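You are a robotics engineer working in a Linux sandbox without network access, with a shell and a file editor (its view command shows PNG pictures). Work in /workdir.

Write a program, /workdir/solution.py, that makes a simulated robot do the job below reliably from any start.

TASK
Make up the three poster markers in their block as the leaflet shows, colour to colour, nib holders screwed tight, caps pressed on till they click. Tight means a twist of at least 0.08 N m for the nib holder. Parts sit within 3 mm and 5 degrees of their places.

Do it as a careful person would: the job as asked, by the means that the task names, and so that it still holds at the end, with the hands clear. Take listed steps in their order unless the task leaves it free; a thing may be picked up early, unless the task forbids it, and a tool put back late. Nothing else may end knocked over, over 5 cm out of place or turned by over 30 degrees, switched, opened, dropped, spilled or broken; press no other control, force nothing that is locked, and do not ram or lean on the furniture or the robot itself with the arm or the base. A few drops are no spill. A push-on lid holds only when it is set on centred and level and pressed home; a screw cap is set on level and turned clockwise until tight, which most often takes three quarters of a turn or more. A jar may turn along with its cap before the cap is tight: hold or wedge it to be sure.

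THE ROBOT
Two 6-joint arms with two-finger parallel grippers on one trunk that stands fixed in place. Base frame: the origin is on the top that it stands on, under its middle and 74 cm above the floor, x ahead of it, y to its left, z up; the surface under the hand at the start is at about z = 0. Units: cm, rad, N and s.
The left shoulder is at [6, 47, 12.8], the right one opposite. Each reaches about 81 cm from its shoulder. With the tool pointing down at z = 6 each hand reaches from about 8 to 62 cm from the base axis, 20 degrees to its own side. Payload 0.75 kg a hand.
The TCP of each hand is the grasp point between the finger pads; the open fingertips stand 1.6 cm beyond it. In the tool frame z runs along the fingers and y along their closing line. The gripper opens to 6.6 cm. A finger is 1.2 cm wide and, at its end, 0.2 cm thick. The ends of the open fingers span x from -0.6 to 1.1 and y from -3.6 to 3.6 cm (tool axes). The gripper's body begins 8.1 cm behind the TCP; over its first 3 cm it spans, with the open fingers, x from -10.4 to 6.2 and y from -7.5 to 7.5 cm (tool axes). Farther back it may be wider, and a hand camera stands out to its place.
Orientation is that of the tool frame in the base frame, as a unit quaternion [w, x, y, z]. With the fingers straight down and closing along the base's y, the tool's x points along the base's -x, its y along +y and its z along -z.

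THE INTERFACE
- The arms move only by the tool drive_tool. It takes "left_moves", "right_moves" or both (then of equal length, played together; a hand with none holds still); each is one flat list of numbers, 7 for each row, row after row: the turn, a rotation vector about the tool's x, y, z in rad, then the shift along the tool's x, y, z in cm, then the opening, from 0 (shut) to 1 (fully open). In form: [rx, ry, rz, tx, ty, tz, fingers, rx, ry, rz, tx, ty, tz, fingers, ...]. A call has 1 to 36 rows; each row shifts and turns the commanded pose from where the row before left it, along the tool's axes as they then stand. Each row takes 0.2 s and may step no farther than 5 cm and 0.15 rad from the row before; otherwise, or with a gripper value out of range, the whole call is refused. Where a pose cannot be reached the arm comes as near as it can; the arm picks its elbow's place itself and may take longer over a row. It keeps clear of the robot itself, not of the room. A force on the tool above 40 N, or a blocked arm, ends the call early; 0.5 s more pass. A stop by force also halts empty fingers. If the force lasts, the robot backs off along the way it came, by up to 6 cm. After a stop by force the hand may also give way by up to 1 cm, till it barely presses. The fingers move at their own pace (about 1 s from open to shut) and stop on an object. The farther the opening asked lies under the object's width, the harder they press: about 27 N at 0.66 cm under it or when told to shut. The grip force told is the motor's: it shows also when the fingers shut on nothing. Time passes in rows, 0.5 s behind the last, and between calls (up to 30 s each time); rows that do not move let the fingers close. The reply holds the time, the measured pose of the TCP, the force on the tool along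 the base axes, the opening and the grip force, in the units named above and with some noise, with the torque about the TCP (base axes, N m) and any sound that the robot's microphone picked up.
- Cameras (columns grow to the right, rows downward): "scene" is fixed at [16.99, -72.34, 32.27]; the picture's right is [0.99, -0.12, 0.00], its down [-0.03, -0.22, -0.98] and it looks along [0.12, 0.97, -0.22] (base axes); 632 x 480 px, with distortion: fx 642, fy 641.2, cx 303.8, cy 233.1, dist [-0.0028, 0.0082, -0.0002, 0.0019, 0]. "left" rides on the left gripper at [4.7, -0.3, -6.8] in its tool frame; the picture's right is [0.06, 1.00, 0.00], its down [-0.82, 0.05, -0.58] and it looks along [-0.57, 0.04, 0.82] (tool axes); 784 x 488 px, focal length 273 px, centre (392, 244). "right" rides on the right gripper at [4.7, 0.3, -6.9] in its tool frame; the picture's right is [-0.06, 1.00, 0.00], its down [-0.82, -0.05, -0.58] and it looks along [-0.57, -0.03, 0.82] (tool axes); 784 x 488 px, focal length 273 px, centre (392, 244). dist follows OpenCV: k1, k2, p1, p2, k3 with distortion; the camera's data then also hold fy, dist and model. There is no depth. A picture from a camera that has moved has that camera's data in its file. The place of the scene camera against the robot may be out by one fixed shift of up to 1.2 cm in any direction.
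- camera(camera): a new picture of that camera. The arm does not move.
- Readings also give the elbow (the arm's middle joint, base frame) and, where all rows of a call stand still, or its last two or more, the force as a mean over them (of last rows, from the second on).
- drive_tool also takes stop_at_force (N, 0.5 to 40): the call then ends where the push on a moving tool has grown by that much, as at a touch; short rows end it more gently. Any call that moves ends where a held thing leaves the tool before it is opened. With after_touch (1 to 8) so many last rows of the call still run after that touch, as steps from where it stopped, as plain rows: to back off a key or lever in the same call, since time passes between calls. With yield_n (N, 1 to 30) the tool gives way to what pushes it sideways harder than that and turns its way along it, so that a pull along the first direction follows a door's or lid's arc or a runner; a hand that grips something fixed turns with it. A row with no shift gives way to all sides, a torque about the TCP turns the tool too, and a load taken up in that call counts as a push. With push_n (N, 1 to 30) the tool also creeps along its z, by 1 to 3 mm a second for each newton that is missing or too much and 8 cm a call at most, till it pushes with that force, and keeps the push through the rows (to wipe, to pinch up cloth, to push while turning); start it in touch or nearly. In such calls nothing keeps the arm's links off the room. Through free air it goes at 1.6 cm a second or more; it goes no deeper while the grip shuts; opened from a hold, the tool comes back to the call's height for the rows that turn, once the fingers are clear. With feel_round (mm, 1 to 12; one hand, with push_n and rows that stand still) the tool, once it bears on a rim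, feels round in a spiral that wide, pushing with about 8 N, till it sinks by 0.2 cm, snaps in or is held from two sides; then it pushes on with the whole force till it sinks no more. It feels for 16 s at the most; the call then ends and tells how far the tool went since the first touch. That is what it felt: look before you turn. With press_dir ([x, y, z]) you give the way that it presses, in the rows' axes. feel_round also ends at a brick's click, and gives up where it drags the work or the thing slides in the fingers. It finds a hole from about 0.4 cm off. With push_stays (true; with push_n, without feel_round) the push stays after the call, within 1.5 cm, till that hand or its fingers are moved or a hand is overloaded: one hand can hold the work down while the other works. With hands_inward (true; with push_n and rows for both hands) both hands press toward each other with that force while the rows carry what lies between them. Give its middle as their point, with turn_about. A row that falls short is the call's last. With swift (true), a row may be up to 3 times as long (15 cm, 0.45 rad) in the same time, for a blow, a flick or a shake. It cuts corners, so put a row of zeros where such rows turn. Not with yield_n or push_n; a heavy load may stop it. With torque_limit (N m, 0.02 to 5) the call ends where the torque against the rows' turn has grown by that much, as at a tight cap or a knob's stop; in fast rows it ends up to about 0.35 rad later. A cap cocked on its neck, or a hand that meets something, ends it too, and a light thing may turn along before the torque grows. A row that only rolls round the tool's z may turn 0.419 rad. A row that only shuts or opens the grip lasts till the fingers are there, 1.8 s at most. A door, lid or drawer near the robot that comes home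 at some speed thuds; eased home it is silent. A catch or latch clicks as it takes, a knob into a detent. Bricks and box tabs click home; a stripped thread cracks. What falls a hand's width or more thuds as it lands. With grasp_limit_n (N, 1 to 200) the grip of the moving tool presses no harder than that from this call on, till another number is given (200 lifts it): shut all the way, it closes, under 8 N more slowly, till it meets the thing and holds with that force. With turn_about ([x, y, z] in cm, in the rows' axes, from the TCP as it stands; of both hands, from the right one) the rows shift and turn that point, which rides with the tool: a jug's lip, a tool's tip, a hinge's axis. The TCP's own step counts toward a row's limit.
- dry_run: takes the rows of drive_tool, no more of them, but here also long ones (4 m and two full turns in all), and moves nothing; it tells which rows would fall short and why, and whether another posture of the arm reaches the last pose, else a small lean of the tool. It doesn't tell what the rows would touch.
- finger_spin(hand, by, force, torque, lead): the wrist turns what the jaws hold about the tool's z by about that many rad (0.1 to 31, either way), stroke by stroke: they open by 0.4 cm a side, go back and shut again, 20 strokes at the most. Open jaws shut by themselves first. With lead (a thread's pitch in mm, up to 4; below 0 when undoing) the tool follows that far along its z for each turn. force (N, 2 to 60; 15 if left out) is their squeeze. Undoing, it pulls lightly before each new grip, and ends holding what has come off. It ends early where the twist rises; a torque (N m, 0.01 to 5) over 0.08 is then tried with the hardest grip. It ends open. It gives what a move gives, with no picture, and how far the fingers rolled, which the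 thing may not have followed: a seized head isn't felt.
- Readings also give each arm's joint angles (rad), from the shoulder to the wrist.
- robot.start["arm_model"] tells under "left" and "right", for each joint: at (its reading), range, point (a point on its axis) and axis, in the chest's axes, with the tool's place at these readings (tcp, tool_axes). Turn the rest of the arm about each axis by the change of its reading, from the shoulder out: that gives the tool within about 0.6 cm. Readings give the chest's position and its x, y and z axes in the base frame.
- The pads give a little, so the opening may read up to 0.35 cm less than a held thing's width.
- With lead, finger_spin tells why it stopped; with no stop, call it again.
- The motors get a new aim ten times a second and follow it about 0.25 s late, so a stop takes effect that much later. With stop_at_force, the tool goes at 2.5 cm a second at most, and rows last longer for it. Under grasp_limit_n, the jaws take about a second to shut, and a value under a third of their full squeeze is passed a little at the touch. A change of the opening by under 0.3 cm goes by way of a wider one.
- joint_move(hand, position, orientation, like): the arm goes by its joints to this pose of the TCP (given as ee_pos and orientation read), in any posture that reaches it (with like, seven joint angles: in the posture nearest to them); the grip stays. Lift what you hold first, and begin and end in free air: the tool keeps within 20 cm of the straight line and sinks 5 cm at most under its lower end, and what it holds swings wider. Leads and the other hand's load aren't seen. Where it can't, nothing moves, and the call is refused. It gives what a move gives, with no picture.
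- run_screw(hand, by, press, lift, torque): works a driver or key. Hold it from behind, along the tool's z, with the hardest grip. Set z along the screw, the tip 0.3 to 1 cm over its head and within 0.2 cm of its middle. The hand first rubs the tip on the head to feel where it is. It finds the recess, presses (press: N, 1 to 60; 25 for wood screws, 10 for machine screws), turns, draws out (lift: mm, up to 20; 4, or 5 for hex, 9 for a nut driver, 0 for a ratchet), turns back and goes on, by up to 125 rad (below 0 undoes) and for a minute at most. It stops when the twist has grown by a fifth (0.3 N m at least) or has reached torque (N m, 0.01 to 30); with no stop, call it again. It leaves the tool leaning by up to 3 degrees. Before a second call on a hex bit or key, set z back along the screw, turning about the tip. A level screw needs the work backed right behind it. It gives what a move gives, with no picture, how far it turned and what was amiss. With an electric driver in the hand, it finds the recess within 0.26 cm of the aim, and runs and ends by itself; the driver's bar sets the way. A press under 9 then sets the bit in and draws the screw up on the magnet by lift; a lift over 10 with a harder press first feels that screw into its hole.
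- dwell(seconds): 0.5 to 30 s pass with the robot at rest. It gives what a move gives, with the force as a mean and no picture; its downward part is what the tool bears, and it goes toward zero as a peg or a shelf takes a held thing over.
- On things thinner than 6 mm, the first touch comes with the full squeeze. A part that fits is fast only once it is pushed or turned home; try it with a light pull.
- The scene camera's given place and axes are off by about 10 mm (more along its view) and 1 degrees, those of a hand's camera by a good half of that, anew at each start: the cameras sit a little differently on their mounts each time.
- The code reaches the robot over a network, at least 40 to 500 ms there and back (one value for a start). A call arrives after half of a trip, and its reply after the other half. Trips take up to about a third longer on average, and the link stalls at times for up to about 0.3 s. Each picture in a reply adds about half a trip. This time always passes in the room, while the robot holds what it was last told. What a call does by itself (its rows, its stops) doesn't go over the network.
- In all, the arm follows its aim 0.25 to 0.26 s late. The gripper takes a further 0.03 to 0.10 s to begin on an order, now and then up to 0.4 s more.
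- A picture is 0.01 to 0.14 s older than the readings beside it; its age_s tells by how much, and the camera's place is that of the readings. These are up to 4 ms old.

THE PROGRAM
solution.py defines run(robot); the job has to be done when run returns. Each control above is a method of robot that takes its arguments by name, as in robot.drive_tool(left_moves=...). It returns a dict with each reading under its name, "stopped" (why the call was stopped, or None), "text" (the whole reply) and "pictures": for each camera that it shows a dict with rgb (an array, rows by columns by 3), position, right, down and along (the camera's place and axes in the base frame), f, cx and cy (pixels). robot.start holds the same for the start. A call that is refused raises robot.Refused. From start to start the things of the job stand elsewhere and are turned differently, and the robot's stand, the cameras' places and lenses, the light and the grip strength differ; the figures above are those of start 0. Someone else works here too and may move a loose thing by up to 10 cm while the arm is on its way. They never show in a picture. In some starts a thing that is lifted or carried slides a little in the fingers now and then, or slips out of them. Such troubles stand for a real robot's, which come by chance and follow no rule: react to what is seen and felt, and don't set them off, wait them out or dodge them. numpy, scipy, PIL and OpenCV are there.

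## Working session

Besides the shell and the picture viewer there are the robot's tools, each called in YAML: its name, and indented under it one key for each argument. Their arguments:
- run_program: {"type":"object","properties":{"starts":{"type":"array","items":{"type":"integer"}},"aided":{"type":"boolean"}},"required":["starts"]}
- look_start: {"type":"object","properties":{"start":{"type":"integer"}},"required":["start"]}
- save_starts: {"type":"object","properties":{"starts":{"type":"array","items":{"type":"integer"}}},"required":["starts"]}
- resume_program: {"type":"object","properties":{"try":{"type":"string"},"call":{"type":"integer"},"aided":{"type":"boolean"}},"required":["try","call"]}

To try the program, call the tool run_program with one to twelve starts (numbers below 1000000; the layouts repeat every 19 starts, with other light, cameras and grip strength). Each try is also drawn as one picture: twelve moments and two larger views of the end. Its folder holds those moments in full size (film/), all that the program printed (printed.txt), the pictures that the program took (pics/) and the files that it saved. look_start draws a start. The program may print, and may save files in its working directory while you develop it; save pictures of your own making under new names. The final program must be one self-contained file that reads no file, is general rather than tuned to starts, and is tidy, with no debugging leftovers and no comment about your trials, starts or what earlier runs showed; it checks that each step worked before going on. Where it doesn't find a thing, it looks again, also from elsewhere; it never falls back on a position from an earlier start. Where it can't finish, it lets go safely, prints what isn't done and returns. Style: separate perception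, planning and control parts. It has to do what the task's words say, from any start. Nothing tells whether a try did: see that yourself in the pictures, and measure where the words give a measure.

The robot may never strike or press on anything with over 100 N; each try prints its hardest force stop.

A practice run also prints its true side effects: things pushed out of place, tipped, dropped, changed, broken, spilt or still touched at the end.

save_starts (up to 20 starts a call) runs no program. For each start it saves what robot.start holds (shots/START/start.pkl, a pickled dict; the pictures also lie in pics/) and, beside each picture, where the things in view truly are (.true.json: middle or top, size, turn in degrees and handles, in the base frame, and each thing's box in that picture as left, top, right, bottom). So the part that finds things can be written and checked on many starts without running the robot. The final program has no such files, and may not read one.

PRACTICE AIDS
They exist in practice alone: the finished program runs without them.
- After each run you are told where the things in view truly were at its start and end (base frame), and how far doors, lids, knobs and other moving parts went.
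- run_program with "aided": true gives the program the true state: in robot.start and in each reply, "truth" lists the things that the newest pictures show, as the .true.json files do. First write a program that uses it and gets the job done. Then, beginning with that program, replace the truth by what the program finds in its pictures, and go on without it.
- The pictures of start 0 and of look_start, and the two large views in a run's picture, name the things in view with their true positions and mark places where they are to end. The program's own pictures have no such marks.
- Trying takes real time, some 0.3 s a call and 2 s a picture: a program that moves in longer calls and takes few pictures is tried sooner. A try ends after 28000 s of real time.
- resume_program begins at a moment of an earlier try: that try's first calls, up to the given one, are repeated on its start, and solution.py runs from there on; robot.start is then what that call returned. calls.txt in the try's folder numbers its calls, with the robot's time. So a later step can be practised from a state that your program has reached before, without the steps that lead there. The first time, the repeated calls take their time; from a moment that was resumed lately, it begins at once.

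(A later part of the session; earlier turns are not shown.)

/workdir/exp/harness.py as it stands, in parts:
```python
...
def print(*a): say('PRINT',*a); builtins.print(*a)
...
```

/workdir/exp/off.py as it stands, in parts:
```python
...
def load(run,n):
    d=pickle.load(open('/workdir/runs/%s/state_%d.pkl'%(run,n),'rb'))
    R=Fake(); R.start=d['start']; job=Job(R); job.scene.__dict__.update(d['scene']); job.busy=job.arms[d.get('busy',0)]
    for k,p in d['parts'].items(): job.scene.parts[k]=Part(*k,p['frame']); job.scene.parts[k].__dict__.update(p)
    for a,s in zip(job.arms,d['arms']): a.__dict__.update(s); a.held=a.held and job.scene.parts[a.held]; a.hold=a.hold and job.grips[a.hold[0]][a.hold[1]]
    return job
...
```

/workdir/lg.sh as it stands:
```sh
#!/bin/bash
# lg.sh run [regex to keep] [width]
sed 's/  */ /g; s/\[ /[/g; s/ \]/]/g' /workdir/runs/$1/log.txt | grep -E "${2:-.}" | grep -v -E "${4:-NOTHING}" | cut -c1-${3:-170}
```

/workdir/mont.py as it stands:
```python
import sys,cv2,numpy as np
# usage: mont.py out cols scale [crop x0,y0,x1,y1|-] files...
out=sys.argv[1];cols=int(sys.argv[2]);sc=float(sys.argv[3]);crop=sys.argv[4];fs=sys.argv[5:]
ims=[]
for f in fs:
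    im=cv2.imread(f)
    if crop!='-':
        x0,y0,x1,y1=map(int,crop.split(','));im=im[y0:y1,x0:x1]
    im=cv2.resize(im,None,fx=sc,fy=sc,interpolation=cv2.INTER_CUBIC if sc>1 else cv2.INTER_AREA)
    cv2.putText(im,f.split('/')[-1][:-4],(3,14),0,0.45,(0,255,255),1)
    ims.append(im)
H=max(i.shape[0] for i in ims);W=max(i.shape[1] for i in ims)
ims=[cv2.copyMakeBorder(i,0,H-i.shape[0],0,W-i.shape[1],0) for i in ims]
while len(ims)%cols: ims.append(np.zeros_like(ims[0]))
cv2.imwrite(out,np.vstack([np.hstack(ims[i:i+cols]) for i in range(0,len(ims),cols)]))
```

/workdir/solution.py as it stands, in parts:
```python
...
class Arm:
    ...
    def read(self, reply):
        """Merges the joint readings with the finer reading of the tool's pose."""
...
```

```bash
cd /workdir && ./py - <<'EOF'
import pickle,numpy as np
np.set_printoptions(precision=2,suppress=True,linewidth=200)
d=pickle.load(open('runs/040_start43/rec.pkl','rb'))
for n in range(412,452):
    name,kw,s=d['log'][n]
    if name!='drive_tool': continue
    rows=len(kw.get('right_moves',[]))//7
    print(n+1,rows,'w',s['right_gripper_width'],'g',s['right_grasp_force'],'F',np.array(s['right_wrist_force']),'T',np.array(s['right_wrist_torque']),np.array(s['right_ee_pos']),s.get('heard'),s['stopped'] or '')
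EOF
ls runs/040_start43/film; ls runs/040_start43/f4[05]*.jpg
```

```text
413 4 w 3.36 g 0.0 F [ 0.9  2.8 -1.1] T [ 0.   -0.03 -0.01] [14.6  -2.91 13.55] None 
414 1 w 2.21 g 17.6 F [ 0.7  4.4 -0.2] T [-0.07  0.01  0.  ] [14.6  -2.91 13.56] None 
415 18 w 2.16 g 18.5 F [ 2.1 12.2  0.2] T [-0.22  0.12  0.02] [14.76 -2.92 13.39] None 
416 1 w 3.36 g 0.0 F [ 0.9  6.2 -1.7] T [0.15 0.   0.01] [14.75 -2.93 13.41] None 
417 19 w 3.36 g 0.1 F [ 0.8  5.  -0.5] T [ 0.17 -0.03 -0.02] [14.5  -2.81 13.17] None 
418 1 w 2.28 g 17.7 F [-0.1  5.2 -0.4] T [ 0.18 -0.07  0.  ] [14.51 -2.83 13.18] None 
419 18 w 2.28 g 18.4 F [ 1.7  7.2 -0.7] T [ 0.15 -0.01  0.08] [14.77 -2.86 13.05] None 
420 1 w 3.36 g 0.1 F [ 0.7  8.  -1.9] T [ 0.11 -0.03 -0.03] [14.76 -2.87 13.08] None 
421 19 w 3.36 g 0.0 F [-0.1  2.9 -1. ] T [ 0.05 -0.05 -0.02] [14.56 -2.75 12.91] None 
422 4 w 3.36 g 0.0 F [-0.2 -2.7 -2.9] T [ 0.18 -0.02  0.01] [14.61 -2.85 13.31] None 
423 4 w 3.36 g 0.0 F [ 0.5  2.2 -2. ] T [ 0.19 -0.08  0.03] [14.57 -2.74 13.49] None 
424 1 w 2.28 g 17.4 F [0.1 4.7 0. ] T [ 0.05 -0.05 -0.02] [14.57 -2.74 13.51] None 
425 18 w 2.28 g 20.1 F [ 2.3 13.5  1.1] T [-0.19 -0.03  0.02] [14.76 -2.83 13.44] None 
426 1 w 3.38 g 0.0 F [ 0.2  7.1 -2. ] T [ 0.16 -0.02 -0.02] [14.75 -2.84 13.46] None 
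427 11 w 3.38 g 0.0 F [1.  3.5 1. ] T [-0.24  0.04  0.01] [14.73 -2.23 13.72] None 
428 1 w 2.21 g 19.1 F [1.7 6.3 1.8] T [-0.13  0.01  0.03] [14.72 -2.2  13.7 ] None 
429 3 w 2.21 g 19.5 F [ 0.5 -1.1 -4.1] T [ 0.26 -0.01  0.03] [14.74 -2.23 13.71] None 
430 3 w 2.21 g 19.1 F [-0.7 -5.8  0.1] T [-0.13 -0.1   0.1 ] [14.78 -2.22 13.73] None 
431 3 w 2.16 g 18.1 F [2.3 7.1 3.5] T [-0.04 -0.13  0.06] [14.83 -2.2  13.68] None 
432 3 w 2.16 g 17.9 F [-0.1 -1.7 -4.7] T [ 0.31 -0.06  0.06] [14.83 -2.27 13.7 ] None 
433 3 w 2.16 g 18.1 F [ 2.8 10.4  5. ] T [-0.16 -0.08  0.07] [14.84 -2.32 13.67] None 
434 3 w 2.16 g 17.9 F [ 2.7  7.8 -1.5] T [-0.38  0.08  0.04] [14.88 -2.31 13.71] None 
435 3 w 2.16 g 18.3 F [-1.6 -9.6 -1.1] T [0.24 0.02 0.03] [14.94 -2.35 13.84] None 
436 3 w 2.16 g 17.9 F [ 3.5 14.1  0.6] T [-0.16 -0.02  0.04] [14.92 -2.4  13.69] None 
437 3 w 2.16 g 18.1 F [-0.3 -4.3  0.3] T [ 0.14 -0.06  0.04] [14.92 -2.43 13.7 ] None 
438 3 w 2.16 g 17.4 F [-1.1 -8.6 -0.1] T [ 0.12 -0.07  0.06] [14.93 -2.43 13.72] None 
439 3 w 2.16 g 17.5 F [-1.8 -8.8 -0.3] T [ 0.11 -0.07  0.  ] [14.94 -2.45 13.74] None 
440 3 w 2.16 g 17.9 F [ 3.5 11.1  0. ] T [-0.19  0.01  0.03] [14.97 -2.51 13.66] None 
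441 3 w 2.16 g 18.0 F [1.1 1.6 0.4] T [ 0.04 -0.13  0.03] [14.97 -2.53 13.69] None 
442 3 w 2.16 g 17.7 F [ 1.6 10.   2.8] T [-0.34 -0.01  0.08] [14.98 -2.56 13.63] None 
443 3 w 2.16 g 17.6 F [ 1.8  2.7 -3.1] T [ 0.4  -0.06  0.06] [14.99 -2.61 13.67] None 
444 3 w 2.16 g 17.5 F [ 3.2 11.9  0.8] T [-0.28  0.03  0.11] [14.98 -2.68 13.72] None 
445 3 w 2.16 g 17.3 F [ -2.  -11.5   0.3] T [-0.03 -0.08  0.19] [14.97 -2.68 13.74] None 
446 3 w 2.16 g 18.1 F [ 0.2 -4.4  1.5] T [-0.13  0.09  0.2 ] [14.95 -2.66 13.74] None 
447 3 w 2.16 g 17.9 F [ 4.2 12.   0. ] T [-0.19  0.07  0.27] [14.95 -2.72 13.73] None 
448 3 w 2.16 g 18.3 F [-0.8 -8.3  0.9] T [ 0.15 -0.02  0.24] [14.92 -2.77 13.76] None 
449 3 w 2.16 g 17.9 F [ -1.7 -11.9  -0.9] T [-0.21 -0.05  0.26] [14.93 -2.74 13.77] None 
450 1 w 3.36 g 0.2 F [0.5 2.9 0.8] T [-0.17  0.06  0.  ] [14.97 -2.74 13.76] None 
451 5 w 3.36 g 0.1 F [0.3 3.1 0.9] T [-0.05 -0.01  0.  ] [14.76 -2.78 18.46] None 
00_0s.png
01_54s.png
02_102s.png
03_173s.png
04_257s.png
05_402s.png
06_555s.png
07_817s.png
08_960s.png
09_1194s.png
10_1402s.png
11_1697s.png
runs/040_start43/f403.jpg
runs/040_start43/f406.jpg
runs/040_start43/f452.jpg
```

```bash
cd /workdir && ./lg.sh 040_start38 '<<|PRINT|SEARCH |travel' 200 | awk -F'[][ ]' '($2>=160 && $2<=318)' | cut -c1-200 | grep -v 'travel . err \[-\?0\.[0-4][0-9]* -\?0\.[0-4][0-9]* -\?0\.[0-4]' | head -40; ./py mont.py /tmp/m.png 2 0.55 - runs/040_start38/f157.jpg runs/040_start38/f159.jpg runs/040_start43/f406.jpg runs/040_start43/f452.jpg
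```

```text
[161 314s 414] SEARCH []
[183 368s 502] << {} right hand out of reach, approached as far as the arm can: row 30 (row 30: the arm would meet the other arm; short by 0.4 cm and 0.0 rad)
[184 368s 503] << {} right hand out of reach, approached as far as the arm can: row 1 (row 1: the arm would meet the other arm; short by 0.6 cm and 0.0 rad)
[184 368s 503] travel r err [-2.09 -5.57 3.92]
[185 368s 505] PRINT Setback: the place for the blue cartridge is not where it was.
[186 370s 506] SEARCH []
[198 400s 554] travel r err [-0.9 -2.12 1.03]
[209 431s 603] << {} right hand out of reach, approached as far as the arm can: row 36 (row 36: the arm would meet the other arm; short by 0.5 cm and 0.0 rad)
[210 432s 605] << {} right hand out of reach, approached as far as the arm can: row 1 (row 1: the arm would meet the other arm; short by 0.6 cm and 0.0 rad)
[210 432s 605] travel r err [-0.98 -5.76 4.1]
[212 433s 609] << {} right hand out of reach, approached as far as the arm can: row 3 (row 3: the arm would meet the other arm; short by 2.1 cm and 0.017 rad)
[213 434s 610] << {} right hand out of reach, approached as far as the arm can: row 3 (row 3: the arm would meet the other arm; short by 1.6 cm and 0.0 rad)
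[214 436s 612] << {} right hand out of reach, approached as far as the arm can: row 3 (row 3: the arm would meet the other arm; short by 1.3 cm and 0.017 rad)
[214 436s 612] PRINT Setback: the right arm does not reach.
[216 438s 615] SEARCH []
[228 468s 661] travel r err [-1.03 -1.76 0.79]
[239 497s 706] << {} right hand out of reach, approached as far as the arm can: row 34 (row 34: the arm would meet the other arm; short by 0.7 cm and 0.0 rad)
[240 498s 708] << {} right hand out of reach, approached as far as the arm can: row 1 (row 1: the arm would meet the other arm; short by 0.7 cm and 0.0 rad)
[240 498s 708] travel r err [-1.58 -5.98 2.76]
[241 498s 709] PRINT Setback: the place for the blue cartridge is not where it was.
[242 499s 710] SEARCH []
[254 532s 758] travel r err [-1.06 -2.07 1.16]
[266 564s 807] << {} right hand out of reach, approached as far as the arm can: row 4 (row 4: the arm would meet the other arm; short by 0.4 cm and 0.0 rad) | stopped in row 4 (right hand): the force 
[266 564s 807] PRINT Setback: the right arm was stopped.
[267 564s 808] SEARCH []
[268 570s 815] travel l err [0.53 0.76 0.76]
[290 625s 902] << {} right hand out of reach, approached as far as the arm can: row 31 (row 31: the arm would meet the other arm; short by 0.7 cm and 0.0 rad)
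[291 625s 904] << {} right hand out of reach, approached as far as the arm can: row 1 (row 1: the arm would meet the other arm; short by 0.7 cm and 0.0 rad)
[291 625s 904] travel r err [-1.9 -5.69 4.12]
[292 625s 905] PRINT Setback: the place for the blue cartridge is not where it was.
[293 626s 906] SEARCH []
[305 658s 955] travel r err [-0.97 -2.16 1.25]
[317 689s 1003] << {} right hand out of reach, approached as far as the arm can: row 2 (row 2: the arm would meet the other arm; short by 0.6 cm and 0.0 rad)
[317 689s 1003] travel r err [-1.66 -6.87 4.19]
```

View /tmp/m.png

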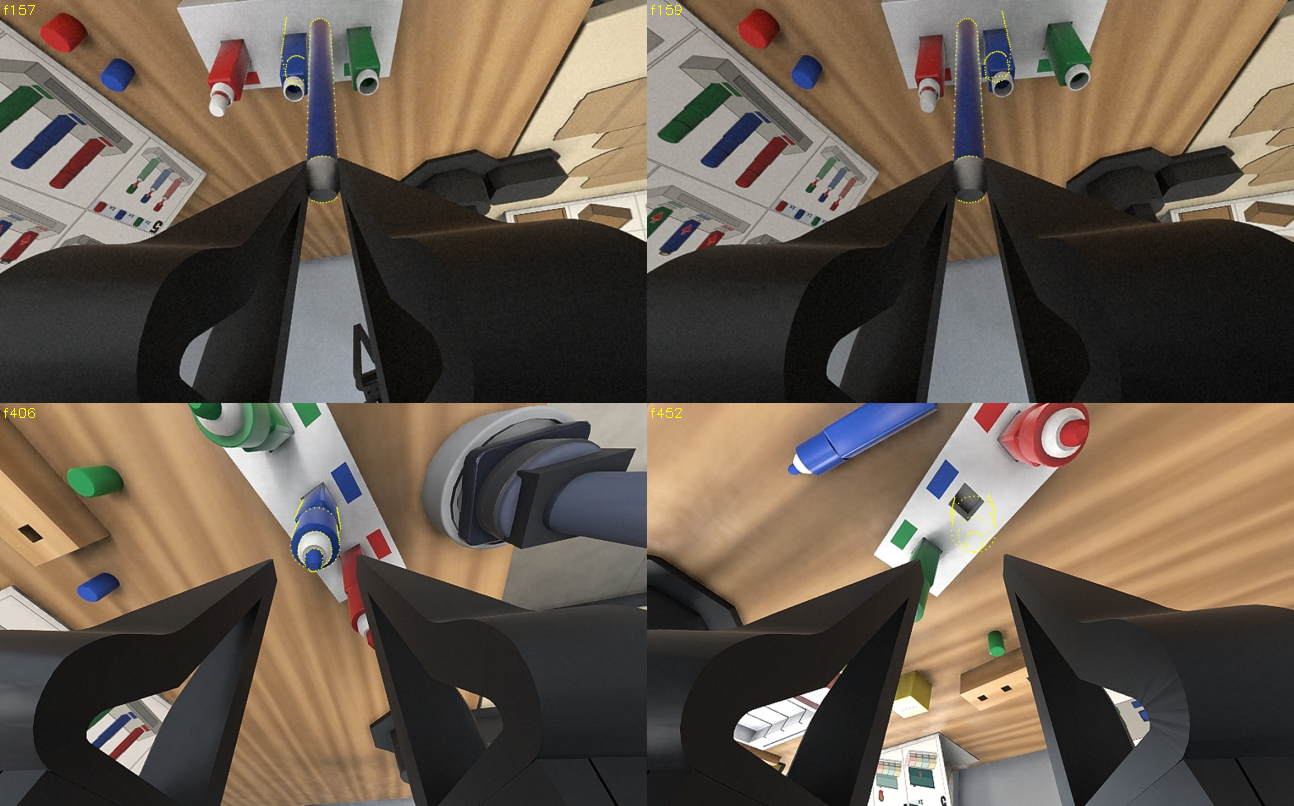

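```bash
cd /workdir && cat > exp/replay43.py <<'EOF'
import pickle, numpy as np
def run(robot):
    log=pickle.load(open('/workdir/runs/040_start43/rec.pkl','rb'))['log']
    def show(tag,r):
        t=robot.camera(camera='right').get('truth') or []
        print(tag,'w',r.get('right_gripper_width'),'Tz',r.get('right_wrist_torque',[0]*3)[2],[(x['name'][-6:],x['centre'],x.get('tilt'),x.get('yaw')) for x in t if 'centre' in x and np.hypot(x['centre'][0]-13,x['centre'][1]+3)<4.5 and 'ink' not in x['name']])
    show('start',robot.start)
    for n in range(413,451):
        name,kw,s=log[n]
        r=getattr(robot,name)(**kw)
        if n+1 in (415,416,419,420,425,426,428,432,436,440,443,445,447,449,450,451): show(n+1,r)
EOF
cp exp/replay43.py solution.py; sed -n '412,415p' runs/040_start43/calls.txt
```

```text
412 966.9 s drive_tool
413 968.7 s drive_tool
414 970.6 s drive_tool
415 975.6 s drive_tool
```

resume_program:
  try: "040_start43"
  call: 413
  aided: true

```text
start 43: the program ran to its end; ended at 1071 s after 55 calls; force stops 0; side effects: none; picture: runs/041_start43/film.png
truly, at the start (base frame, cm): marker block middle [14.6, -2.6, 1.7], turned -71.0 degrees; marker barrel middle [19.8, 33.8, 1.1], turned -78.0 degrees; ink cartridge middle [41.5, -11.3, 6.4], turned -86.0 degrees; marker barrel middle [33.3, 22.2, 1.1], turned -98.0 degrees; ink cartridge middle [41.9, -15.8, 6.4], turned -86.0 degrees; marker barrel middle [32.8, 33.4, 1.1], turned -110.0 degrees; ink cartridge middle [41.2, -6.8, 6.4], turned -86.0 degrees; nib holder middle [12.4, -21.1, 2.7], turned 153.0 degrees; marker cap middle [46.6, 8.9, 1.6], turned -122.0 degrees; nib holder middle [17.5, 14.1, 2.7], turned -122.0 degrees; marker cap middle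 [42.5, 0.1, 1.6], turned 63.0 degrees; nib holder middle [35.4, 3.9, 2.7], turned 162.0 degrees; marker cap middle [33.6, -9.1, 1.6], turned 130.0 degrees; cartridge holder middle [41.5, -11.3, 2.0], turned -86.0 degrees; memo cube middle [36.0, -27.0, 2.5], turned -94.0 degrees; memo cube middle [26.5, -26.5, 2.5], turned -87.0 degrees
truly, at the end (base frame, cm): marker block middle [14.6, -2.6, 1.7], turned -71.0 degrees; marker barrel middle [12.6, 3.3, 5.9], turned 107.0 degrees; ink cartridge middle [12.7, 3.4, 7.0], turned -80.0 degrees; marker barrel middle [14.6, -2.6, 5.9], turned -161.0 degrees; ink cartridge middle [14.6, -2.5, 7.0], turned -52.0 degrees; marker barrel middle [16.6, -8.4, 5.9], turned 107.0 degrees; ink cartridge middle [16.6, -8.5, 7.0], turned -53.0 degrees; nib holder middle [12.6, 3.3, 12.7], turned 147.0 degrees; marker cap middle [46.6, 8.9, 1.6], turned -122.0 degrees; nib holder middle [14.6, -2.6, 12.7], turned -136.0 degrees; marker cap middle [42.5, 0.1, 1.6], turned 63.0 degrees; nib holder middle [16.6, -8.4, 12.7], turned 179.0 degrees; marker cap middle [33.6, -9.1, 1.6], turned 130.0 degrees; memo cube middle [26.5, -26.5, 2.5], turned -87.0 degrees; cartridge holder middle [41.2, -11.3, 2.0], turned -86.0 degrees; memo cube middle [36.0, -27.0, 2.5], turned -94.0 degrees
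start w 3.36 Tz 0.03 [(' block', [14.6, -2.6, 1.7], 0, -71.0), ('barrel', [14.6, -2.5, 5.9], 0, -161.0), ('holder', [14.6, -2.5, 13.3], 0, -136.0)]
415 w 2.16 Tz 0.03 [(' block', [14.6, -2.6, 1.7], 0, -71.0), ('barrel', [14.6, -2.6, 5.9], 0, -164.0), ('holder', [14.6, -2.6, 13.1], 0, -104.0)]
416 w 3.36 Tz -0.01 [(' block', [14.6, -2.6, 1.7], 0, -71.0), ('barrel', [14.6, -2.6, 5.9], 0, -163.0), ('holder', [14.6, -2.6, 13.1], 0, -104.0)]
419 w 2.28 Tz 0.04 [(' block', [14.6, -2.6, 1.7], 0, -71.0), ('barrel', [14.6, -2.5, 5.9], 0, -163.0), ('holder', [14.6, -2.5, 12.9], 0, -68.0)]
420 w 3.36 Tz 0.02 [(' block', [14.6, -2.6, 1.7], 0, -71.0), ('barrel', [14.6, -2.6, 5.9], 0, -163.0), ('holder', [14.6, -2.6, 12.9], 0, -68.0)]
425 w 2.28 Tz 0.03 [(' block', [14.6, -2.6, 1.7], 0, -71.0), ('barrel', [14.6, -2.6, 6.1], 0, -163.0), ('holder', [14.7, -2.6, 12.9], 0, -31.0)]
426 w 3.38 Tz 0.03 [(' block', [14.6, -2.6, 1.7], 0, -71.0), ('barrel', [14.6, -2.6, 5.9], 0, -162.0), ('holder', [14.6, -2.6, 12.7], 0, -30.0)]
428 w 2.16 Tz 0.02 [(' block', [14.6, -2.6, 1.7], 0, -71.0), ('barrel', [14.6, -2.5, 5.9], 0, -162.0), ('holder', [14.5, -2.5, 12.7], 0, -32.0)]
432 w 2.16 Tz 0.09 [(' block', [14.6, -2.6, 1.7], 0, -71.0), ('barrel', [14.6, -2.6, 5.9], 1, -163.0), ('holder', [14.5, -2.6, 12.8], 0, -54.0)]
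436 w 2.16 Tz 0.04 [(' block', [14.6, -2.6, 1.7], 0, -71.0), ('barrel', [14.6, -2.6, 5.9], 1, -163.0), ('holder', [14.5, -2.6, 12.7], 1, -77.0)]
440 w 2.16 Tz 0.05 [(' block', [14.6, -2.6, 1.7], 0, -71.0), ('barrel', [14.5, -2.5, 5.9], 1, -163.0), ('holder', [14.4, -2.5, 12.7], 1, -100.0)]
443 w 2.16 Tz 0.1 [(' block', [14.6, -2.6, 1.7], 0, -71.0), ('barrel', [14.6, -2.5, 6.0], 1, -163.0), ('holder', [14.5, -2.5, 12.8], 1, -117.0)]
445 w 2.16 Tz 0.19 [(' block', [14.6, -2.6, 1.7], 0, -71.0), ('barrel', [14.6, -2.5, 6.1], 1, -163.0), ('holder', [14.5, -2.5, 12.9], 1, -128.0)]
447 w 2.16 Tz 0.26 [(' block', [14.6, -2.6, 1.7], 0, -71.0), ('barrel', [14.6, -2.5, 6.1], 1, -164.0), ('holder', [14.5, -2.5, 12.8], 1, -138.0)]
449 w 2.16 Tz 0.27 [(' block', [14.6, -2.6, 1.7], 0, -71.0), ('barrel', [14.6, -2.5, 6.1], 1, -164.0), ('holder', [14.5, -2.5, 12.9], 1, -138.0)]
450 w 3.36 Tz 0.01 [(' block', [14.6, -2.6, 1.7], 0, -71.0), ('barrel', [14.6, -2.6, 5.9], 0, -161.0), ('holder', [14.6, -2.6, 12.7], 0, -136.0)]
451 w 3.36 Tz 0.03 [(' block', [14.6, -2.6, 1.7], 0, -71.0), ('barrel', [14.6, -2.6, 5.9], 0, -161.0), ('holder', [14.6, -2.6, 12.7], 0, -136.0)]
```

```bash
cd /workdir && cat > exp/replay43.py <<'EOF'
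import pickle, numpy as np
def run(robot):
    log=pickle.load(open('/workdir/runs/040_start43/rec.pkl','rb'))['log']
    def show(tag,r):
        t=robot.camera(camera='right').get('truth') or []
        print(tag,'w',r.get('right_gripper_width'),'Tz',r.get('right_wrist_torque',[0]*3)[2],[(x['name'][-6:],x['centre'],x.get('tilt'),x.get('yaw')) for x in t if 'centre' in x and np.hypot(x['centre'][0]-11,x['centre'][1]+4)<6 and 'ink' not in x['name']])
    show('start',robot.start)
    for n in range(449,451):
        name,kw,s=log[n]
        r=getattr(robot,name)(**kw)
        show(n+1,r)
EOF
cp exp/replay43.py solution.py
```

```text
(no output)
```

resume_program:
  try: "040_start43"
  call: 449
  aided: true

```text
start 43: the program ran to its end; ended at 1058 s after 5 calls; force stops 0; side effects: none; picture: runs/042_start43/film.png
truly, at the start (base frame, cm): marker block middle [14.6, -2.6, 1.7], turned -71.0 degrees; marker barrel middle [19.8, 33.8, 1.1], turned -78.0 degrees; ink cartridge middle [41.5, -11.3, 6.4], turned -86.0 degrees; marker barrel middle [33.3, 22.2, 1.1], turned -98.0 degrees; ink cartridge middle [41.9, -15.8, 6.4], turned -86.0 degrees; marker barrel middle [32.8, 33.4, 1.1], turned -110.0 degrees; ink cartridge middle [41.2, -6.8, 6.4], turned -86.0 degrees; nib holder middle [12.4, -21.1, 2.7], turned 153.0 degrees; marker cap middle [46.6, 8.9, 1.6], turned -122.0 degrees; nib holder middle [17.5, 14.1, 2.7], turned -122.0 degrees; marker cap middle [42.5, 0.1, 1.6], turned 63.0 degrees; nib holder middle [35.4, 3.9, 2.7], turned 162.0 degrees; marker cap middle [33.6, -9.1, 1.6], turned 130.0 degrees; cartridge holder middle [41.5, -11.3, 2.0], turned -86.0 degrees; memo cube middle [36.0, -27.0, 2.5],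 turned -94.0 degrees; memo cube middle [26.5, -26.5, 2.5], turned -87.0 degrees
truly, at the end (base frame, cm): marker block middle [14.6, -2.6, 1.7], turned -72.0 degrees; marker barrel middle [12.6, 3.3, 5.9], turned 107.0 degrees; marker barrel middle [14.6, -2.6, 5.9], turned -162.0 degrees; marker barrel middle [16.5, -8.5, 5.9], turned 107.0 degrees; nib holder middle [12.6, 3.3, 12.7], turned 147.0 degrees; marker cap middle [46.6, 8.9, 1.6], turned -122.0 degrees; nib holder middle [14.6, -2.6, 12.7], turned -136.0 degrees; marker cap middle [42.5, 0.1, 1.6], turned 63.0 degrees; nib holder middle [16.5, -8.5, 12.7], turned 178.0 degrees; marker cap middle [33.6, -9.1, 1.6], turned 130.0 degrees; memo cube middle [26.5, -26.5, 2.5], turned -87.0 degrees; cartridge holder middle [41.2, -11.3, 2.0], turned -86.0 degrees; memo cube middle [36.0, -27.0, 2.5], turned -94.0 degrees; memo cube middle [26.0, -36.0, 2.5], turned -85.0 degrees; memo cube middle [35.5, -36.5, 2.5], turned -96.0 degrees
start w 2.16 Tz 0.24 [(' block', [14.6, -2.6, 1.7], 0, -72.0), ('barrel', [14.6, -2.6, 6.1], 1, -164.0), ('holder', [14.5, -2.5, 12.8], 1, -138.0)]
450 w 3.36 Tz 0.0 [(' block', [14.6, -2.6, 1.7], 0, -72.0), ('barrel', [14.6, -2.6, 5.9], 0, -162.0), ('holder', [14.6, -2.6, 12.7], 0, -136.0)]
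451 w 3.36 Tz 0.0 [(' block', [14.6, -2.6, 1.7], 0, -72.0), ('barrel', [14.6, -2.6, 5.9], 0, -162.0), ('holder', [14.6, -2.6, 12.7], 0, -136.0)]
```

```bash
cd /workdir && cat > exp/replay43.py <<'EOF'
import pickle, numpy as np
def run(robot):
    log=pickle.load(open('/workdir/runs/040_start43/rec.pkl','rb'))['log']
    def show(tag,r):
        t=robot.camera(camera='right').get('truth') or []
        print(tag,'w',r.get('right_gripper_width'),'Tz',r.get('right_wrist_torque',[0]*3)[2],r.get('time_s'),[(x['name'][-6:],x['centre'],x.get('tilt'),x.get('yaw')) for x in t if 'centre' in x and np.hypot(x['centre'][0]-11,x['centre'][1]+4)<6 and 'ink' not in x['name']])
    print([(n+1,log[n][2]['time_s']) for n in range(447,451)],robot.start['time_s'])
    for n in range(449,451):
        name,kw,s=log[n]
        r=getattr(robot,name)(**kw)
    show(n+1,r)
EOF
cp exp/replay43.py solution.py
```

```text
(no output)
```

resume_program:
  try: "040_start43"
  call: 449
  aided: true

```text
start 43: the program ran to its end; ended at 1056 s after 3 calls; force stops 0; side effects: poster nib blue is still touched; picture: runs/043_start43/film.png
truly, at the start (base frame, cm): marker block middle [14.6, -2.6, 1.7], turned -71.0 degrees; marker barrel middle [19.8, 33.8, 1.1], turned -78.0 degrees; ink cartridge middle [41.5, -11.3, 6.4], turned -86.0 degrees; marker barrel middle [33.3, 22.2, 1.1], turned -98.0 degrees; ink cartridge middle [41.9, -15.8, 6.4], turned -86.0 degrees; marker barrel middle [32.8, 33.4, 1.1], turned -110.0 degrees; ink cartridge middle [41.2, -6.8, 6.4], turned -86.0 degrees; nib holder middle [12.4, -21.1, 2.7], turned 153.0 degrees; marker cap middle [46.6, 8.9, 1.6], turned -122.0 degrees; nib holder middle [17.5, 14.1, 2.7], turned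 -122.0 degrees; marker cap middle [42.5, 0.1, 1.6], turned 63.0 degrees; nib holder middle [35.4, 3.9, 2.7], turned 162.0 degrees; marker cap middle [33.6, -9.1, 1.6], turned 130.0 degrees; cartridge holder middle [41.5, -11.3, 2.0], turned -86.0 degrees; memo cube middle [36.0, -27.0, 2.5], turned -94.0 degrees; memo cube middle [26.5, -26.5, 2.5], turned -87.0 degrees
truly, at the end (base frame, cm): marker block middle [14.6, -2.6, 1.7], turned -72.0 degrees; marker barrel middle [12.6, 3.3, 5.9], turned 107.0 degrees; marker barrel middle [15.1, -1.1, 8.6], turned -165.0 degrees; marker barrel middle [16.5, -8.5, 5.9], turned 107.0 degrees; nib holder middle [12.6, 3.3, 12.7], turned 147.0 degrees; marker cap middle [46.6, 8.9, 1.6], turned -122.0 degrees; nib holder middle [15.0, -1.7, 15.3], turned -139.0 degrees; marker cap middle [42.5, 0.1, 1.6], turned 63.0 degrees; nib holder middle [16.5, -8.5, 12.7], turned 178.0 degrees; marker cap middle [33.6, -9.1, 1.6], turned 130.0 degrees; memo cube middle [26.5, -26.5, 2.5], turned -87.0 degrees; cartridge holder middle [41.2, -11.3, 2.0], turned -86.0 degrees; memo cube middle [36.0, -27.0, 2.5], turned -94.0 degrees; memo cube middle [26.0, -36.0, 2.5], turned -85.0 degrees; memo cube middle [35.5, -36.5, 2.5], turned -96.0 degrees
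[(448, 1049.2), (449, 1050.9), (450, 1053.3), (451, 1055.4)] 1050.9
451 w 3.36 Tz -0.03 1055.4 [(' block', [14.6, -2.6, 1.7], 0, -72.0), ('barrel', [15.1, -1.1, 8.6], 5, -165.0), ('holder', [15.0, -1.7, 15.3], 5, -139.0)]
```

```bash
cd /workdir && ls runs/043_start43/pics runs/043_start43/film; ./py mont.py /tmp/m.png 3 0.66 - $(ls runs/043_start43/film/*.png | tail -2) $(ls runs/043_start43/pics/*right.png | tail -1)
```

```text
runs/043_start43/film:
00_1049s.png
01_1049s.png
02_1049s.png
03_1049s.png
04_1049s.png
05_1049s.png
06_1056s.png
07_1056s.png
08_1056s.png
09_1056s.png
10_1056s.png
11_1056s.png

runs/043_start43/pics:
509_right.json
509_right.png
```

View /workdir/runs/043_start43/film.png

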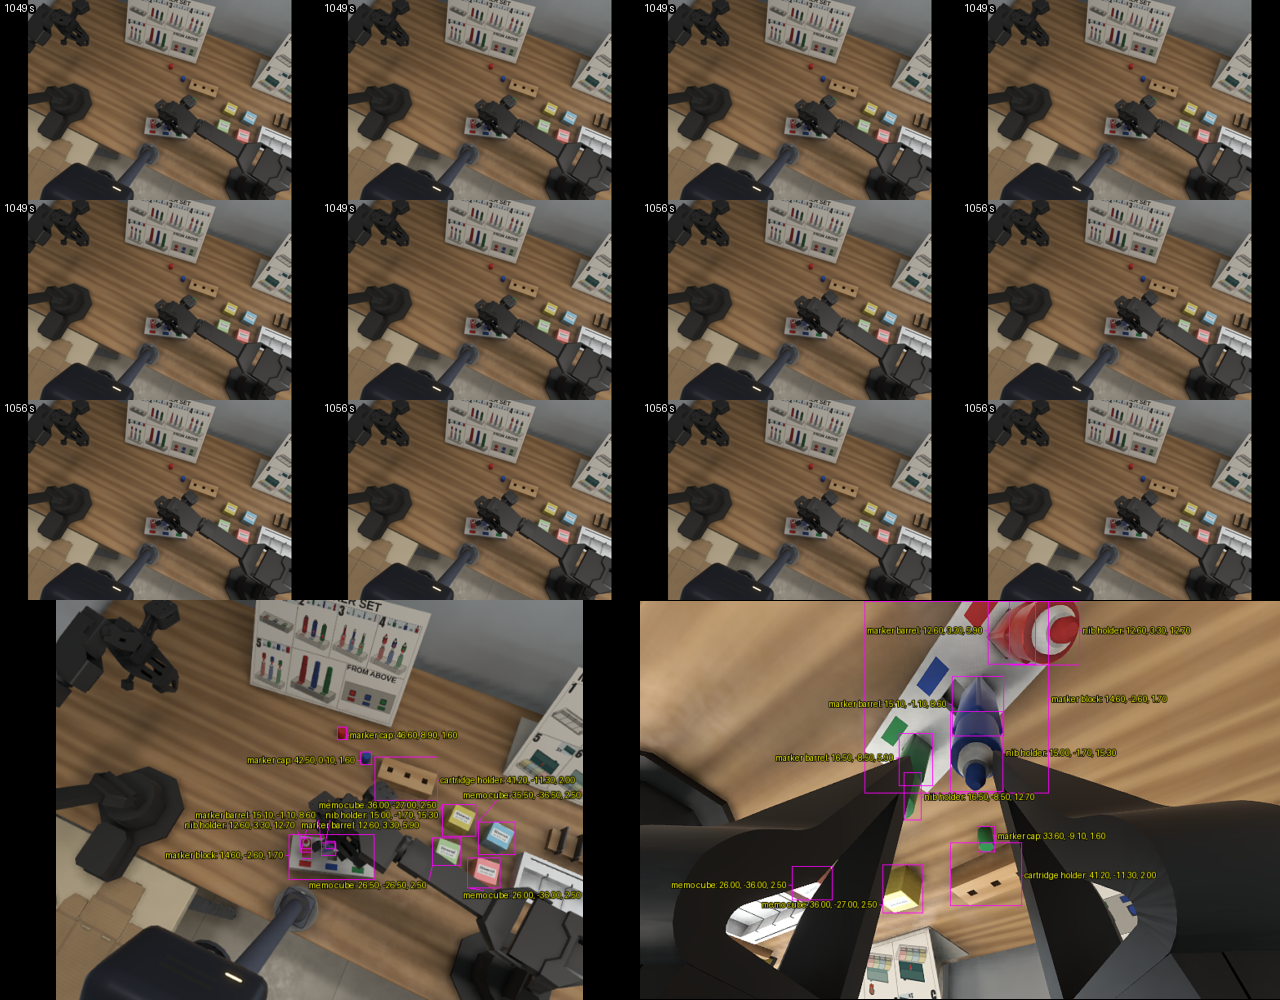

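```bash
cd /workdir
cat > exp/pop.py <<'EOF'
import numpy as np, time
def run(robot):
    plan=eval(open('/workdir/cfg2.txt').read())
    def go(roll=0,f=0,n=3,dz=0,dx=0,**k):
        return robot.drive_tool(right_moves=[0,0,roll,dx,0,dz,f]+[0,0,0,0,0,0,f]*(n-1),**k)
    def where():
        t=robot.camera(camera='right').get('truth') or []
        return [(x['centre'],x.get('tilt')) for x in t if x['name']=='marker barrel' and np.hypot(x['centre'][0]-14.6,x['centre'][1]+2.6)<3.5]
    out=[]
    for k,ease in enumerate(plan):
        if k:
            go(-0.1+plan[k-1],0.51,2); go(0,0,1,grasp_limit_n=20); go(0,0,2,dz=-0.15)
            for _ in range(8):
                r=go(0.05,0,3)
                if r['right_wrist_torque'][2]>0.24: break
            T=r['right_wrist_torque'][2]
        else: T=0.26
        T2=go(-ease,0,3)['right_wrist_torque'][2] if ease else None
        go(0,0.51,1,grasp_limit_n=200)
        if k: go(0,0.51,2,dz=0.15)
        w=where(); out.append((ease,T,T2))
        if not w or abs(w[0][0][2]-5.9)>0.25: print('POP at',k,w); break
    print(len(out),out[:6],out[-3:])
EOF
cp exp/pop.py solution.py; echo "[0.1]*16+[0]*40" > cfg2.txt
```

```text
(no output)
```

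resume_program:
  try: "040_start43"
  call: 449
  aided: true

```text
start 43: the program ran to its end; ended at 1764 s after 458 calls; force stops 0; side effects: none; picture: runs/044_start43/film.png
truly, at the start (base frame, cm): marker block middle [14.6, -2.6, 1.7], turned -71.0 degrees; marker barrel middle [19.8, 33.8, 1.1], turned -78.0 degrees; ink cartridge middle [41.5, -11.3, 6.4], turned -86.0 degrees; marker barrel middle [33.3, 22.2, 1.1], turned -98.0 degrees; ink cartridge middle [41.9, -15.8, 6.4], turned -86.0 degrees; marker barrel middle [32.8, 33.4, 1.1], turned -110.0 degrees; ink cartridge middle [41.2, -6.8, 6.4], turned -86.0 degrees; nib holder middle [12.4, -21.1, 2.7], turned 153.0 degrees; marker cap middle [46.6, 8.9, 1.6], turned -122.0 degrees; nib holder middle [17.5, 14.1, 2.7], turned -122.0 degrees; marker cap middle [42.5, 0.1, 1.6], turned 63.0 degrees; nib holder middle [35.4, 3.9, 2.7], turned 162.0 degrees; marker cap middle [33.6, -9.1, 1.6], turned 130.0 degrees; cartridge holder middle [41.5, -11.3, 2.0], turned -86.0 degrees; memo cube middle [36.0, -27.0, 2.5], turned -94.0 degrees; memo cube middle [26.5, -26.5, 2.5], turned -87.0 degrees
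truly, at the end (base frame, cm): marker block middle [14.6, -2.5, 1.7], turned -72.0 degrees; marker barrel middle [12.7, 3.4, 5.9], turned 107.0 degrees; marker barrel middle [14.6, -2.5, 5.9], turned -164.0 degrees; marker barrel middle [16.5, -8.4, 5.9], turned 107.0 degrees; nib holder middle [12.7, 3.4, 12.7], turned 146.0 degrees; marker cap middle [46.6, 8.9, 1.6], turned -122.0 degrees; nib holder middle [14.6, -2.5, 12.7], turned -138.0 degrees; marker cap middle [42.5, 0.1, 1.6], turned 63.0 degrees; nib holder middle [16.5, -8.4, 12.7], turned 178.0 degrees; marker cap middle [33.6, -9.1, 1.6], turned 130.0 degrees; memo cube middle [26.5, -26.5, 2.5], turned -87.0 degrees; cartridge holder middle [41.2, -11.3, 2.0], turned -86.0 degrees; memo cube middle [36.0, -27.0, 2.5], turned -94.0 degrees; memo cube middle [26.0, -36.0, 2.5], turned -85.0 degrees; memo cube middle [35.5, -36.5, 2.5], turned -96.0 degrees
56 [(0.1, 0.26, -0.08), (0.1, 0.32, -0.16), (0.1, 0.27, -0.11), (0.1, 0.25, -0.09), (0.1, 0.28, -0.05), (0.1, 0.26, -0.09)] [(0, 0.32, None), (0, 0.31, None), (0, 0.27, None)]
```

```bash
cd /workdir && cat > exp/replay43.py <<'EOF'
import pickle, numpy as np
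def run(robot):
    log=pickle.load(open('/workdir/runs/040_start43/rec.pkl','rb'))['log']
    def show(tag,r):
        t=robot.camera(camera='right').get('truth') or []
        print(tag,'w',r.get('right_gripper_width'),r['right_ee_pos'],r.get('time_s'),[(x['name'][-6:],x['centre'],x.get('tilt'),x.get('yaw')) for x in t if 'centre' in x and np.hypot(x['centre'][0]-11,x['centre'][1]+4)<6 and 'barrel' in x['name']])
    print([(n+1,log[n][2]['time_s']) for n in range(447,451)],robot.start['time_s'])
    name,kw,s=log[449]
    r=getattr(robot,name)(**kw)
    show(450,r); show(450,r)
    print(kw, np.round(np.reshape(log[450][1]['right_moves'],(-1,7)),3).tolist())
    name,kw,s=log[450]
    show(451,getattr(robot,name)(**kw))
EOF
cp exp/replay43.py solution.py
```

```text
(no output)
```

resume_program:
  try: "040_start43"
  call: 449
  aided: true

```text
start 43: the program ran to its end; ended at 1058 s after 5 calls; force stops 0; side effects: poster nib blue is still touched; picture: runs/045_start43/film.png
truly, at the start (base frame, cm): marker block middle [14.6, -2.6, 1.7], turned -71.0 degrees; marker barrel middle [19.8, 33.8, 1.1], turned -78.0 degrees; ink cartridge middle [41.5, -11.3, 6.4], turned -86.0 degrees; marker barrel middle [33.3, 22.2, 1.1], turned -98.0 degrees; ink cartridge middle [41.9, -15.8, 6.4], turned -86.0 degrees; marker barrel middle [32.8, 33.4, 1.1], turned -110.0 degrees; ink cartridge middle [41.2, -6.8, 6.4], turned -86.0 degrees; nib holder middle [12.4, -21.1, 2.7], turned 153.0 degrees; marker cap middle [46.6, 8.9, 1.6], turned -122.0 degrees; nib holder middle [17.5, 14.1, 2.7], turned -122.0 degrees; marker cap middle [42.5, 0.1, 1.6], turned 63.0 degrees; nib holder middle [35.4, 3.9, 2.7], turned 162.0 degrees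; marker cap middle [33.6, -9.1, 1.6], turned 130.0 degrees; cartridge holder middle [41.5, -11.3, 2.0], turned -86.0 degrees; memo cube middle [36.0, -27.0, 2.5], turned -94.0 degrees; memo cube middle [26.5, -26.5, 2.5], turned -87.0 degrees
truly, at the end (base frame, cm): marker block middle [14.6, -2.6, 1.7], turned -72.0 degrees; marker barrel middle [12.6, 3.3, 5.9], turned 107.0 degrees; marker barrel middle [15.1, -1.1, 8.5], turned -165.0 degrees; marker barrel middle [16.5, -8.5, 5.9], turned 107.0 degrees; nib holder middle [12.6, 3.3, 12.7], turned 147.0 degrees; marker cap middle [46.6, 8.9, 1.6], turned -122.0 degrees; nib holder middle [15.0, -1.6, 15.3], turned -139.0 degrees; marker cap middle [42.5, 0.1, 1.6], turned 63.0 degrees; nib holder middle [16.5, -8.5, 12.7], turned 178.0 degrees; marker cap middle [33.6, -9.1, 1.6], turned 130.0 degrees; memo cube middle [26.5, -26.5, 2.5], turned -87.0 degrees; cartridge holder middle [41.2, -11.3, 2.0], turned -86.0 degrees; memo cube middle [36.0, -27.0, 2.5], turned -94.0 degrees; memo cube middle [26.0, -36.0, 2.5], turned -85.0 degrees; memo cube middle [35.5, -36.5, 2.5], turned -96.0 degrees
[(448, 1049.2), (449, 1050.9), (450, 1053.3), (451, 1055.4)] 1050.9
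450 w 3.36 [14.98, -2.75, 13.79] 1053.3 [('barrel', [14.7, -2.4, 6.0], 3, -162.0)]
450 w 3.36 [14.98, -2.75, 13.79] 1053.3 [('barrel', [14.7, -2.4, 6.0], 3, -162.0)]
{'right_moves': [0.0, 0.0, 0.0, 0.0, 0.0, 0.0, 0.5151515151515151], 'grasp_limit_n': 200} [[-0.024, 0.002, -0.018, -0.074, -0.334, -3.924, 0.515], [-0.0, -0.0, 0.0, -0.009, -0.002, -2.251, 0.515], [0.0, 0.0, 0.0, 0.0, 0.0, 0.0, 0.515], [0.0, 0.0, 0.0, 0.0, 0.0, 0.0, 0.515], [0.019, -0.005, 0.001, -0.037, 0.041, 1.007, 0.515]]
451 w 3.36 [14.8, -2.72, 18.49] 1057.0 [('barrel', [15.1, -1.1, 8.5], 4, -165.0)]
```

```bash
cd /workdir
ls runs/044_start43/pics | head -4; ls runs/044_start43/pics | wc -l; ./py - <<'EOF'
import glob,cv2,numpy as np
fs=sorted(glob.glob('/workdir/runs/044_start43/pics/*right.png'),key=lambda f:int(f.split('/')[-1].split('_')[0]))
ims=[cv2.imread(f)[170:310,300:500] for f in fs]
while len(ims)%8: ims.append(ims[0]*0)
cv2.imwrite('/tmp/m.png',cv2.resize(np.vstack([np.hstack(ims[i:i+8]) for i in range(0,len(ims),8)]),None,fx=.8,fy=.8,interpolation=cv2.INTER_AREA))
EOF
```

```text
509_right.json
509_right.png
520_right.json
520_right.png
112
```

View /tmp/m.png

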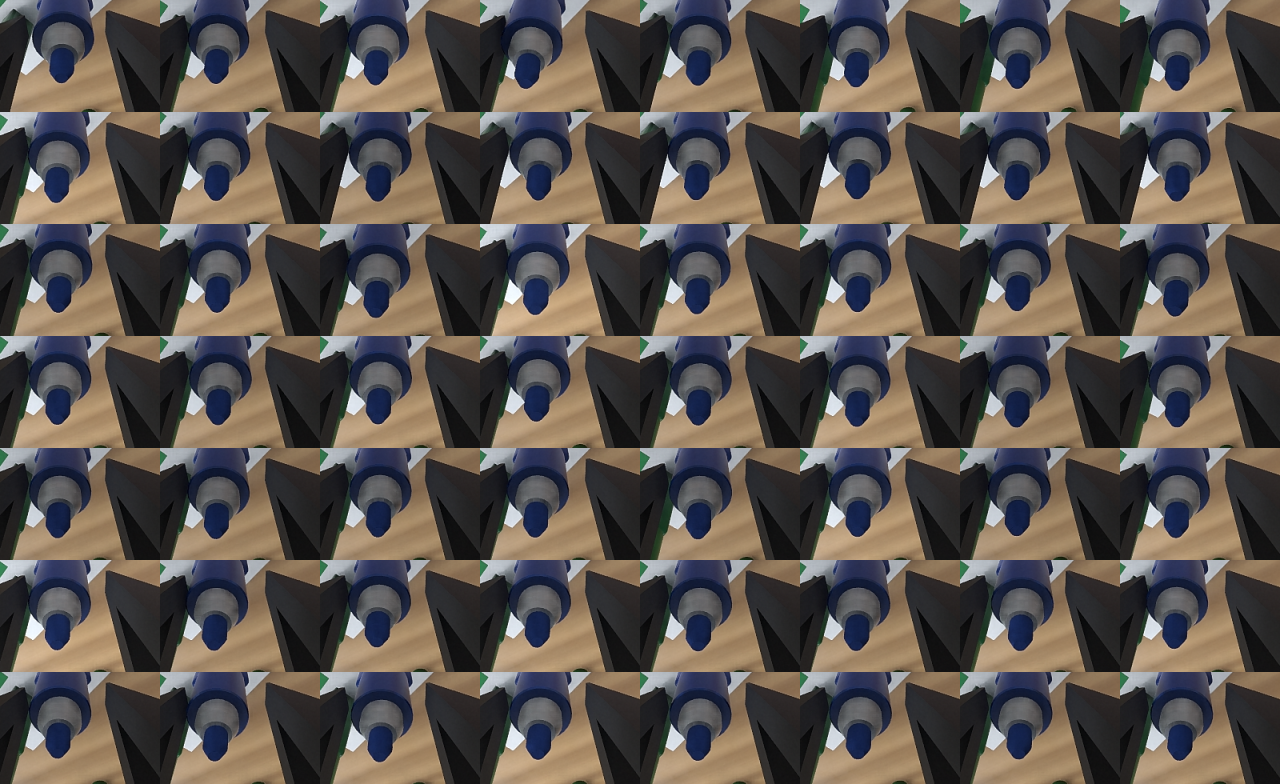

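```bash
cd /workdir && cat > exp/replay43.py <<'EOF'
import pickle, numpy as np
def run(robot):
    log=pickle.load(open('/workdir/runs/040_start43/rec.pkl','rb'))['log']
    def show(tag,r):
        t=robot.camera(camera='right').get('truth') or []
        print(tag,'w',r.get('right_gripper_width'),r['right_wrist_torque'][2],r.get('time_s'),[(x['name'][-6:],x['centre'],x.get('tilt'),x.get('yaw')) for x in t if 'centre' in x and np.hypot(x['centre'][0]-14,x['centre'][1]+2)<3 and ('barrel' in x['name'] or 'nib' in x['name'])])
    print([(n+1,log[n][2]['time_s']) for n in range(447,451)],robot.start['time_s'])
    name,kw,s=log[449]
    r=getattr(robot,name)(**kw)
    show(450,r)
    def go(roll=0,f=0,n=3,dz=0,dx=0,**k):
        return robot.drive_tool(right_moves=[0,0,roll,dx,0,dz,f]+[0,0,0,0,0,0,f]*(n-1),**k)
    for step in eval(open('/workdir/cfg2.txt').read()):
        show(step,go(**step))
    name,kw,s=log[450]
    show(451,getattr(robot,name)(**kw))
EOF
cp exp/replay43.py solution.py; echo "[dict(roll=-0.15,f=.515),dict(roll=-0.15,f=.515),dict(roll=-0.15,f=.515)]" > cfg2.txt; ./py mont.py /tmp/m.png 1 2.0 250,100,560,330 $(ls runs/045_start43/pics/*right.png | head -1)
```

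```text
(no output)
```

resume_program:
  try: "040_start43"
  call: 449
  aided: true

```text
start 43: the program ran to its end; ended at 1065 s after 10 calls; force stops 0; side effects: none; picture: runs/046_start43/film.png
truly, at the start (base frame, cm): marker block middle [14.6, -2.6, 1.7], turned -71.0 degrees; marker barrel middle [19.8, 33.8, 1.1], turned -78.0 degrees; ink cartridge middle [41.5, -11.3, 6.4], turned -86.0 degrees; marker barrel middle [33.3, 22.2, 1.1], turned -98.0 degrees; ink cartridge middle [41.9, -15.8, 6.4], turned -86.0 degrees; marker barrel middle [32.8, 33.4, 1.1], turned -110.0 degrees; ink cartridge middle [41.2, -6.8, 6.4], turned -86.0 degrees; nib holder middle [12.4, -21.1, 2.7], turned 153.0 degrees; marker cap middle [46.6, 8.9, 1.6], turned -122.0 degrees; nib holder middle [17.5, 14.1, 2.7], turned -122.0 degrees; marker cap middle [42.5, 0.1, 1.6], turned 63.0 degrees; nib holder middle [35.4, 3.9, 2.7], turned 162.0 degrees; marker cap middle [33.6, -9.1, 1.6], turned 130.0 degrees; cartridge holder middle [41.5, -11.3, 2.0], turned -86.0 degrees; memo cube middle [36.0, -27.0, 2.5], turned -94.0 degrees; memo cube middle [26.5, -26.5, 2.5], turned -87.0 degrees
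truly, at the end (base frame, cm): marker block middle [14.6, -2.6, 1.7], turned -72.0 degrees; marker barrel middle [12.6, 3.3, 5.9], turned 107.0 degrees; marker barrel middle [14.6, -2.6, 5.9], turned -162.0 degrees; marker barrel middle [16.5, -8.5, 5.9], turned 107.0 degrees; nib holder middle [12.6, 3.3, 12.7], turned 147.0 degrees; marker cap middle [46.6, 8.9, 1.6], turned -122.0 degrees; nib holder middle [14.6, -2.6, 12.7], turned -136.0 degrees; marker cap middle [42.5, 0.1, 1.6], turned 63.0 degrees; nib holder middle [16.5, -8.5, 12.7], turned 178.0 degrees; marker cap middle [33.6, -9.1, 1.6], turned 130.0 degrees; memo cube middle [26.5, -26.5, 2.5], turned -87.0 degrees; cartridge holder middle [41.2, -11.3, 2.0], turned -86.0 degrees; memo cube middle [36.0, -27.0, 2.5], turned -94.0 degrees; memo cube middle [26.0, -36.0, 2.5], turned -85.0 degrees; memo cube middle [35.5, -36.5, 2.5], turned -96.0 degrees
[(448, 1049.2), (449, 1050.9), (450, 1053.3), (451, 1055.4)] 1050.9
450 w 3.36 0.0 1053.3 [('barrel', [14.7, -2.4, 6.0], 3, -162.0), ('holder', [14.8, -2.1, 12.8], 3, -136.0)]
{'roll': -0.15, 'f': 0.515} w 3.36 0.0 1055.9 [('barrel', [14.6, -2.6, 5.9], 0, -162.0), ('holder', [14.6, -2.6, 12.7], 0, -136.0)]
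{'roll': -0.15, 'f': 0.515} w 3.36 0.01 1058.6 [('barrel', [14.6, -2.6, 5.9], 0, -162.0), ('holder', [14.6, -2.6, 12.7], 0, -136.0)]
{'roll': -0.15, 'f': 0.515} w 3.36 0.0 1061.2 [('barrel', [14.6, -2.6, 5.9], 0, -162.0), ('holder', [14.6, -2.6, 12.7], 0, -136.0)]
451 w 3.36 0.01 1064.1 [('barrel', [14.6, -2.6, 5.9], 0, -162.0), ('holder', [14.6, -2.6, 12.7], 0, -136.0)]
```

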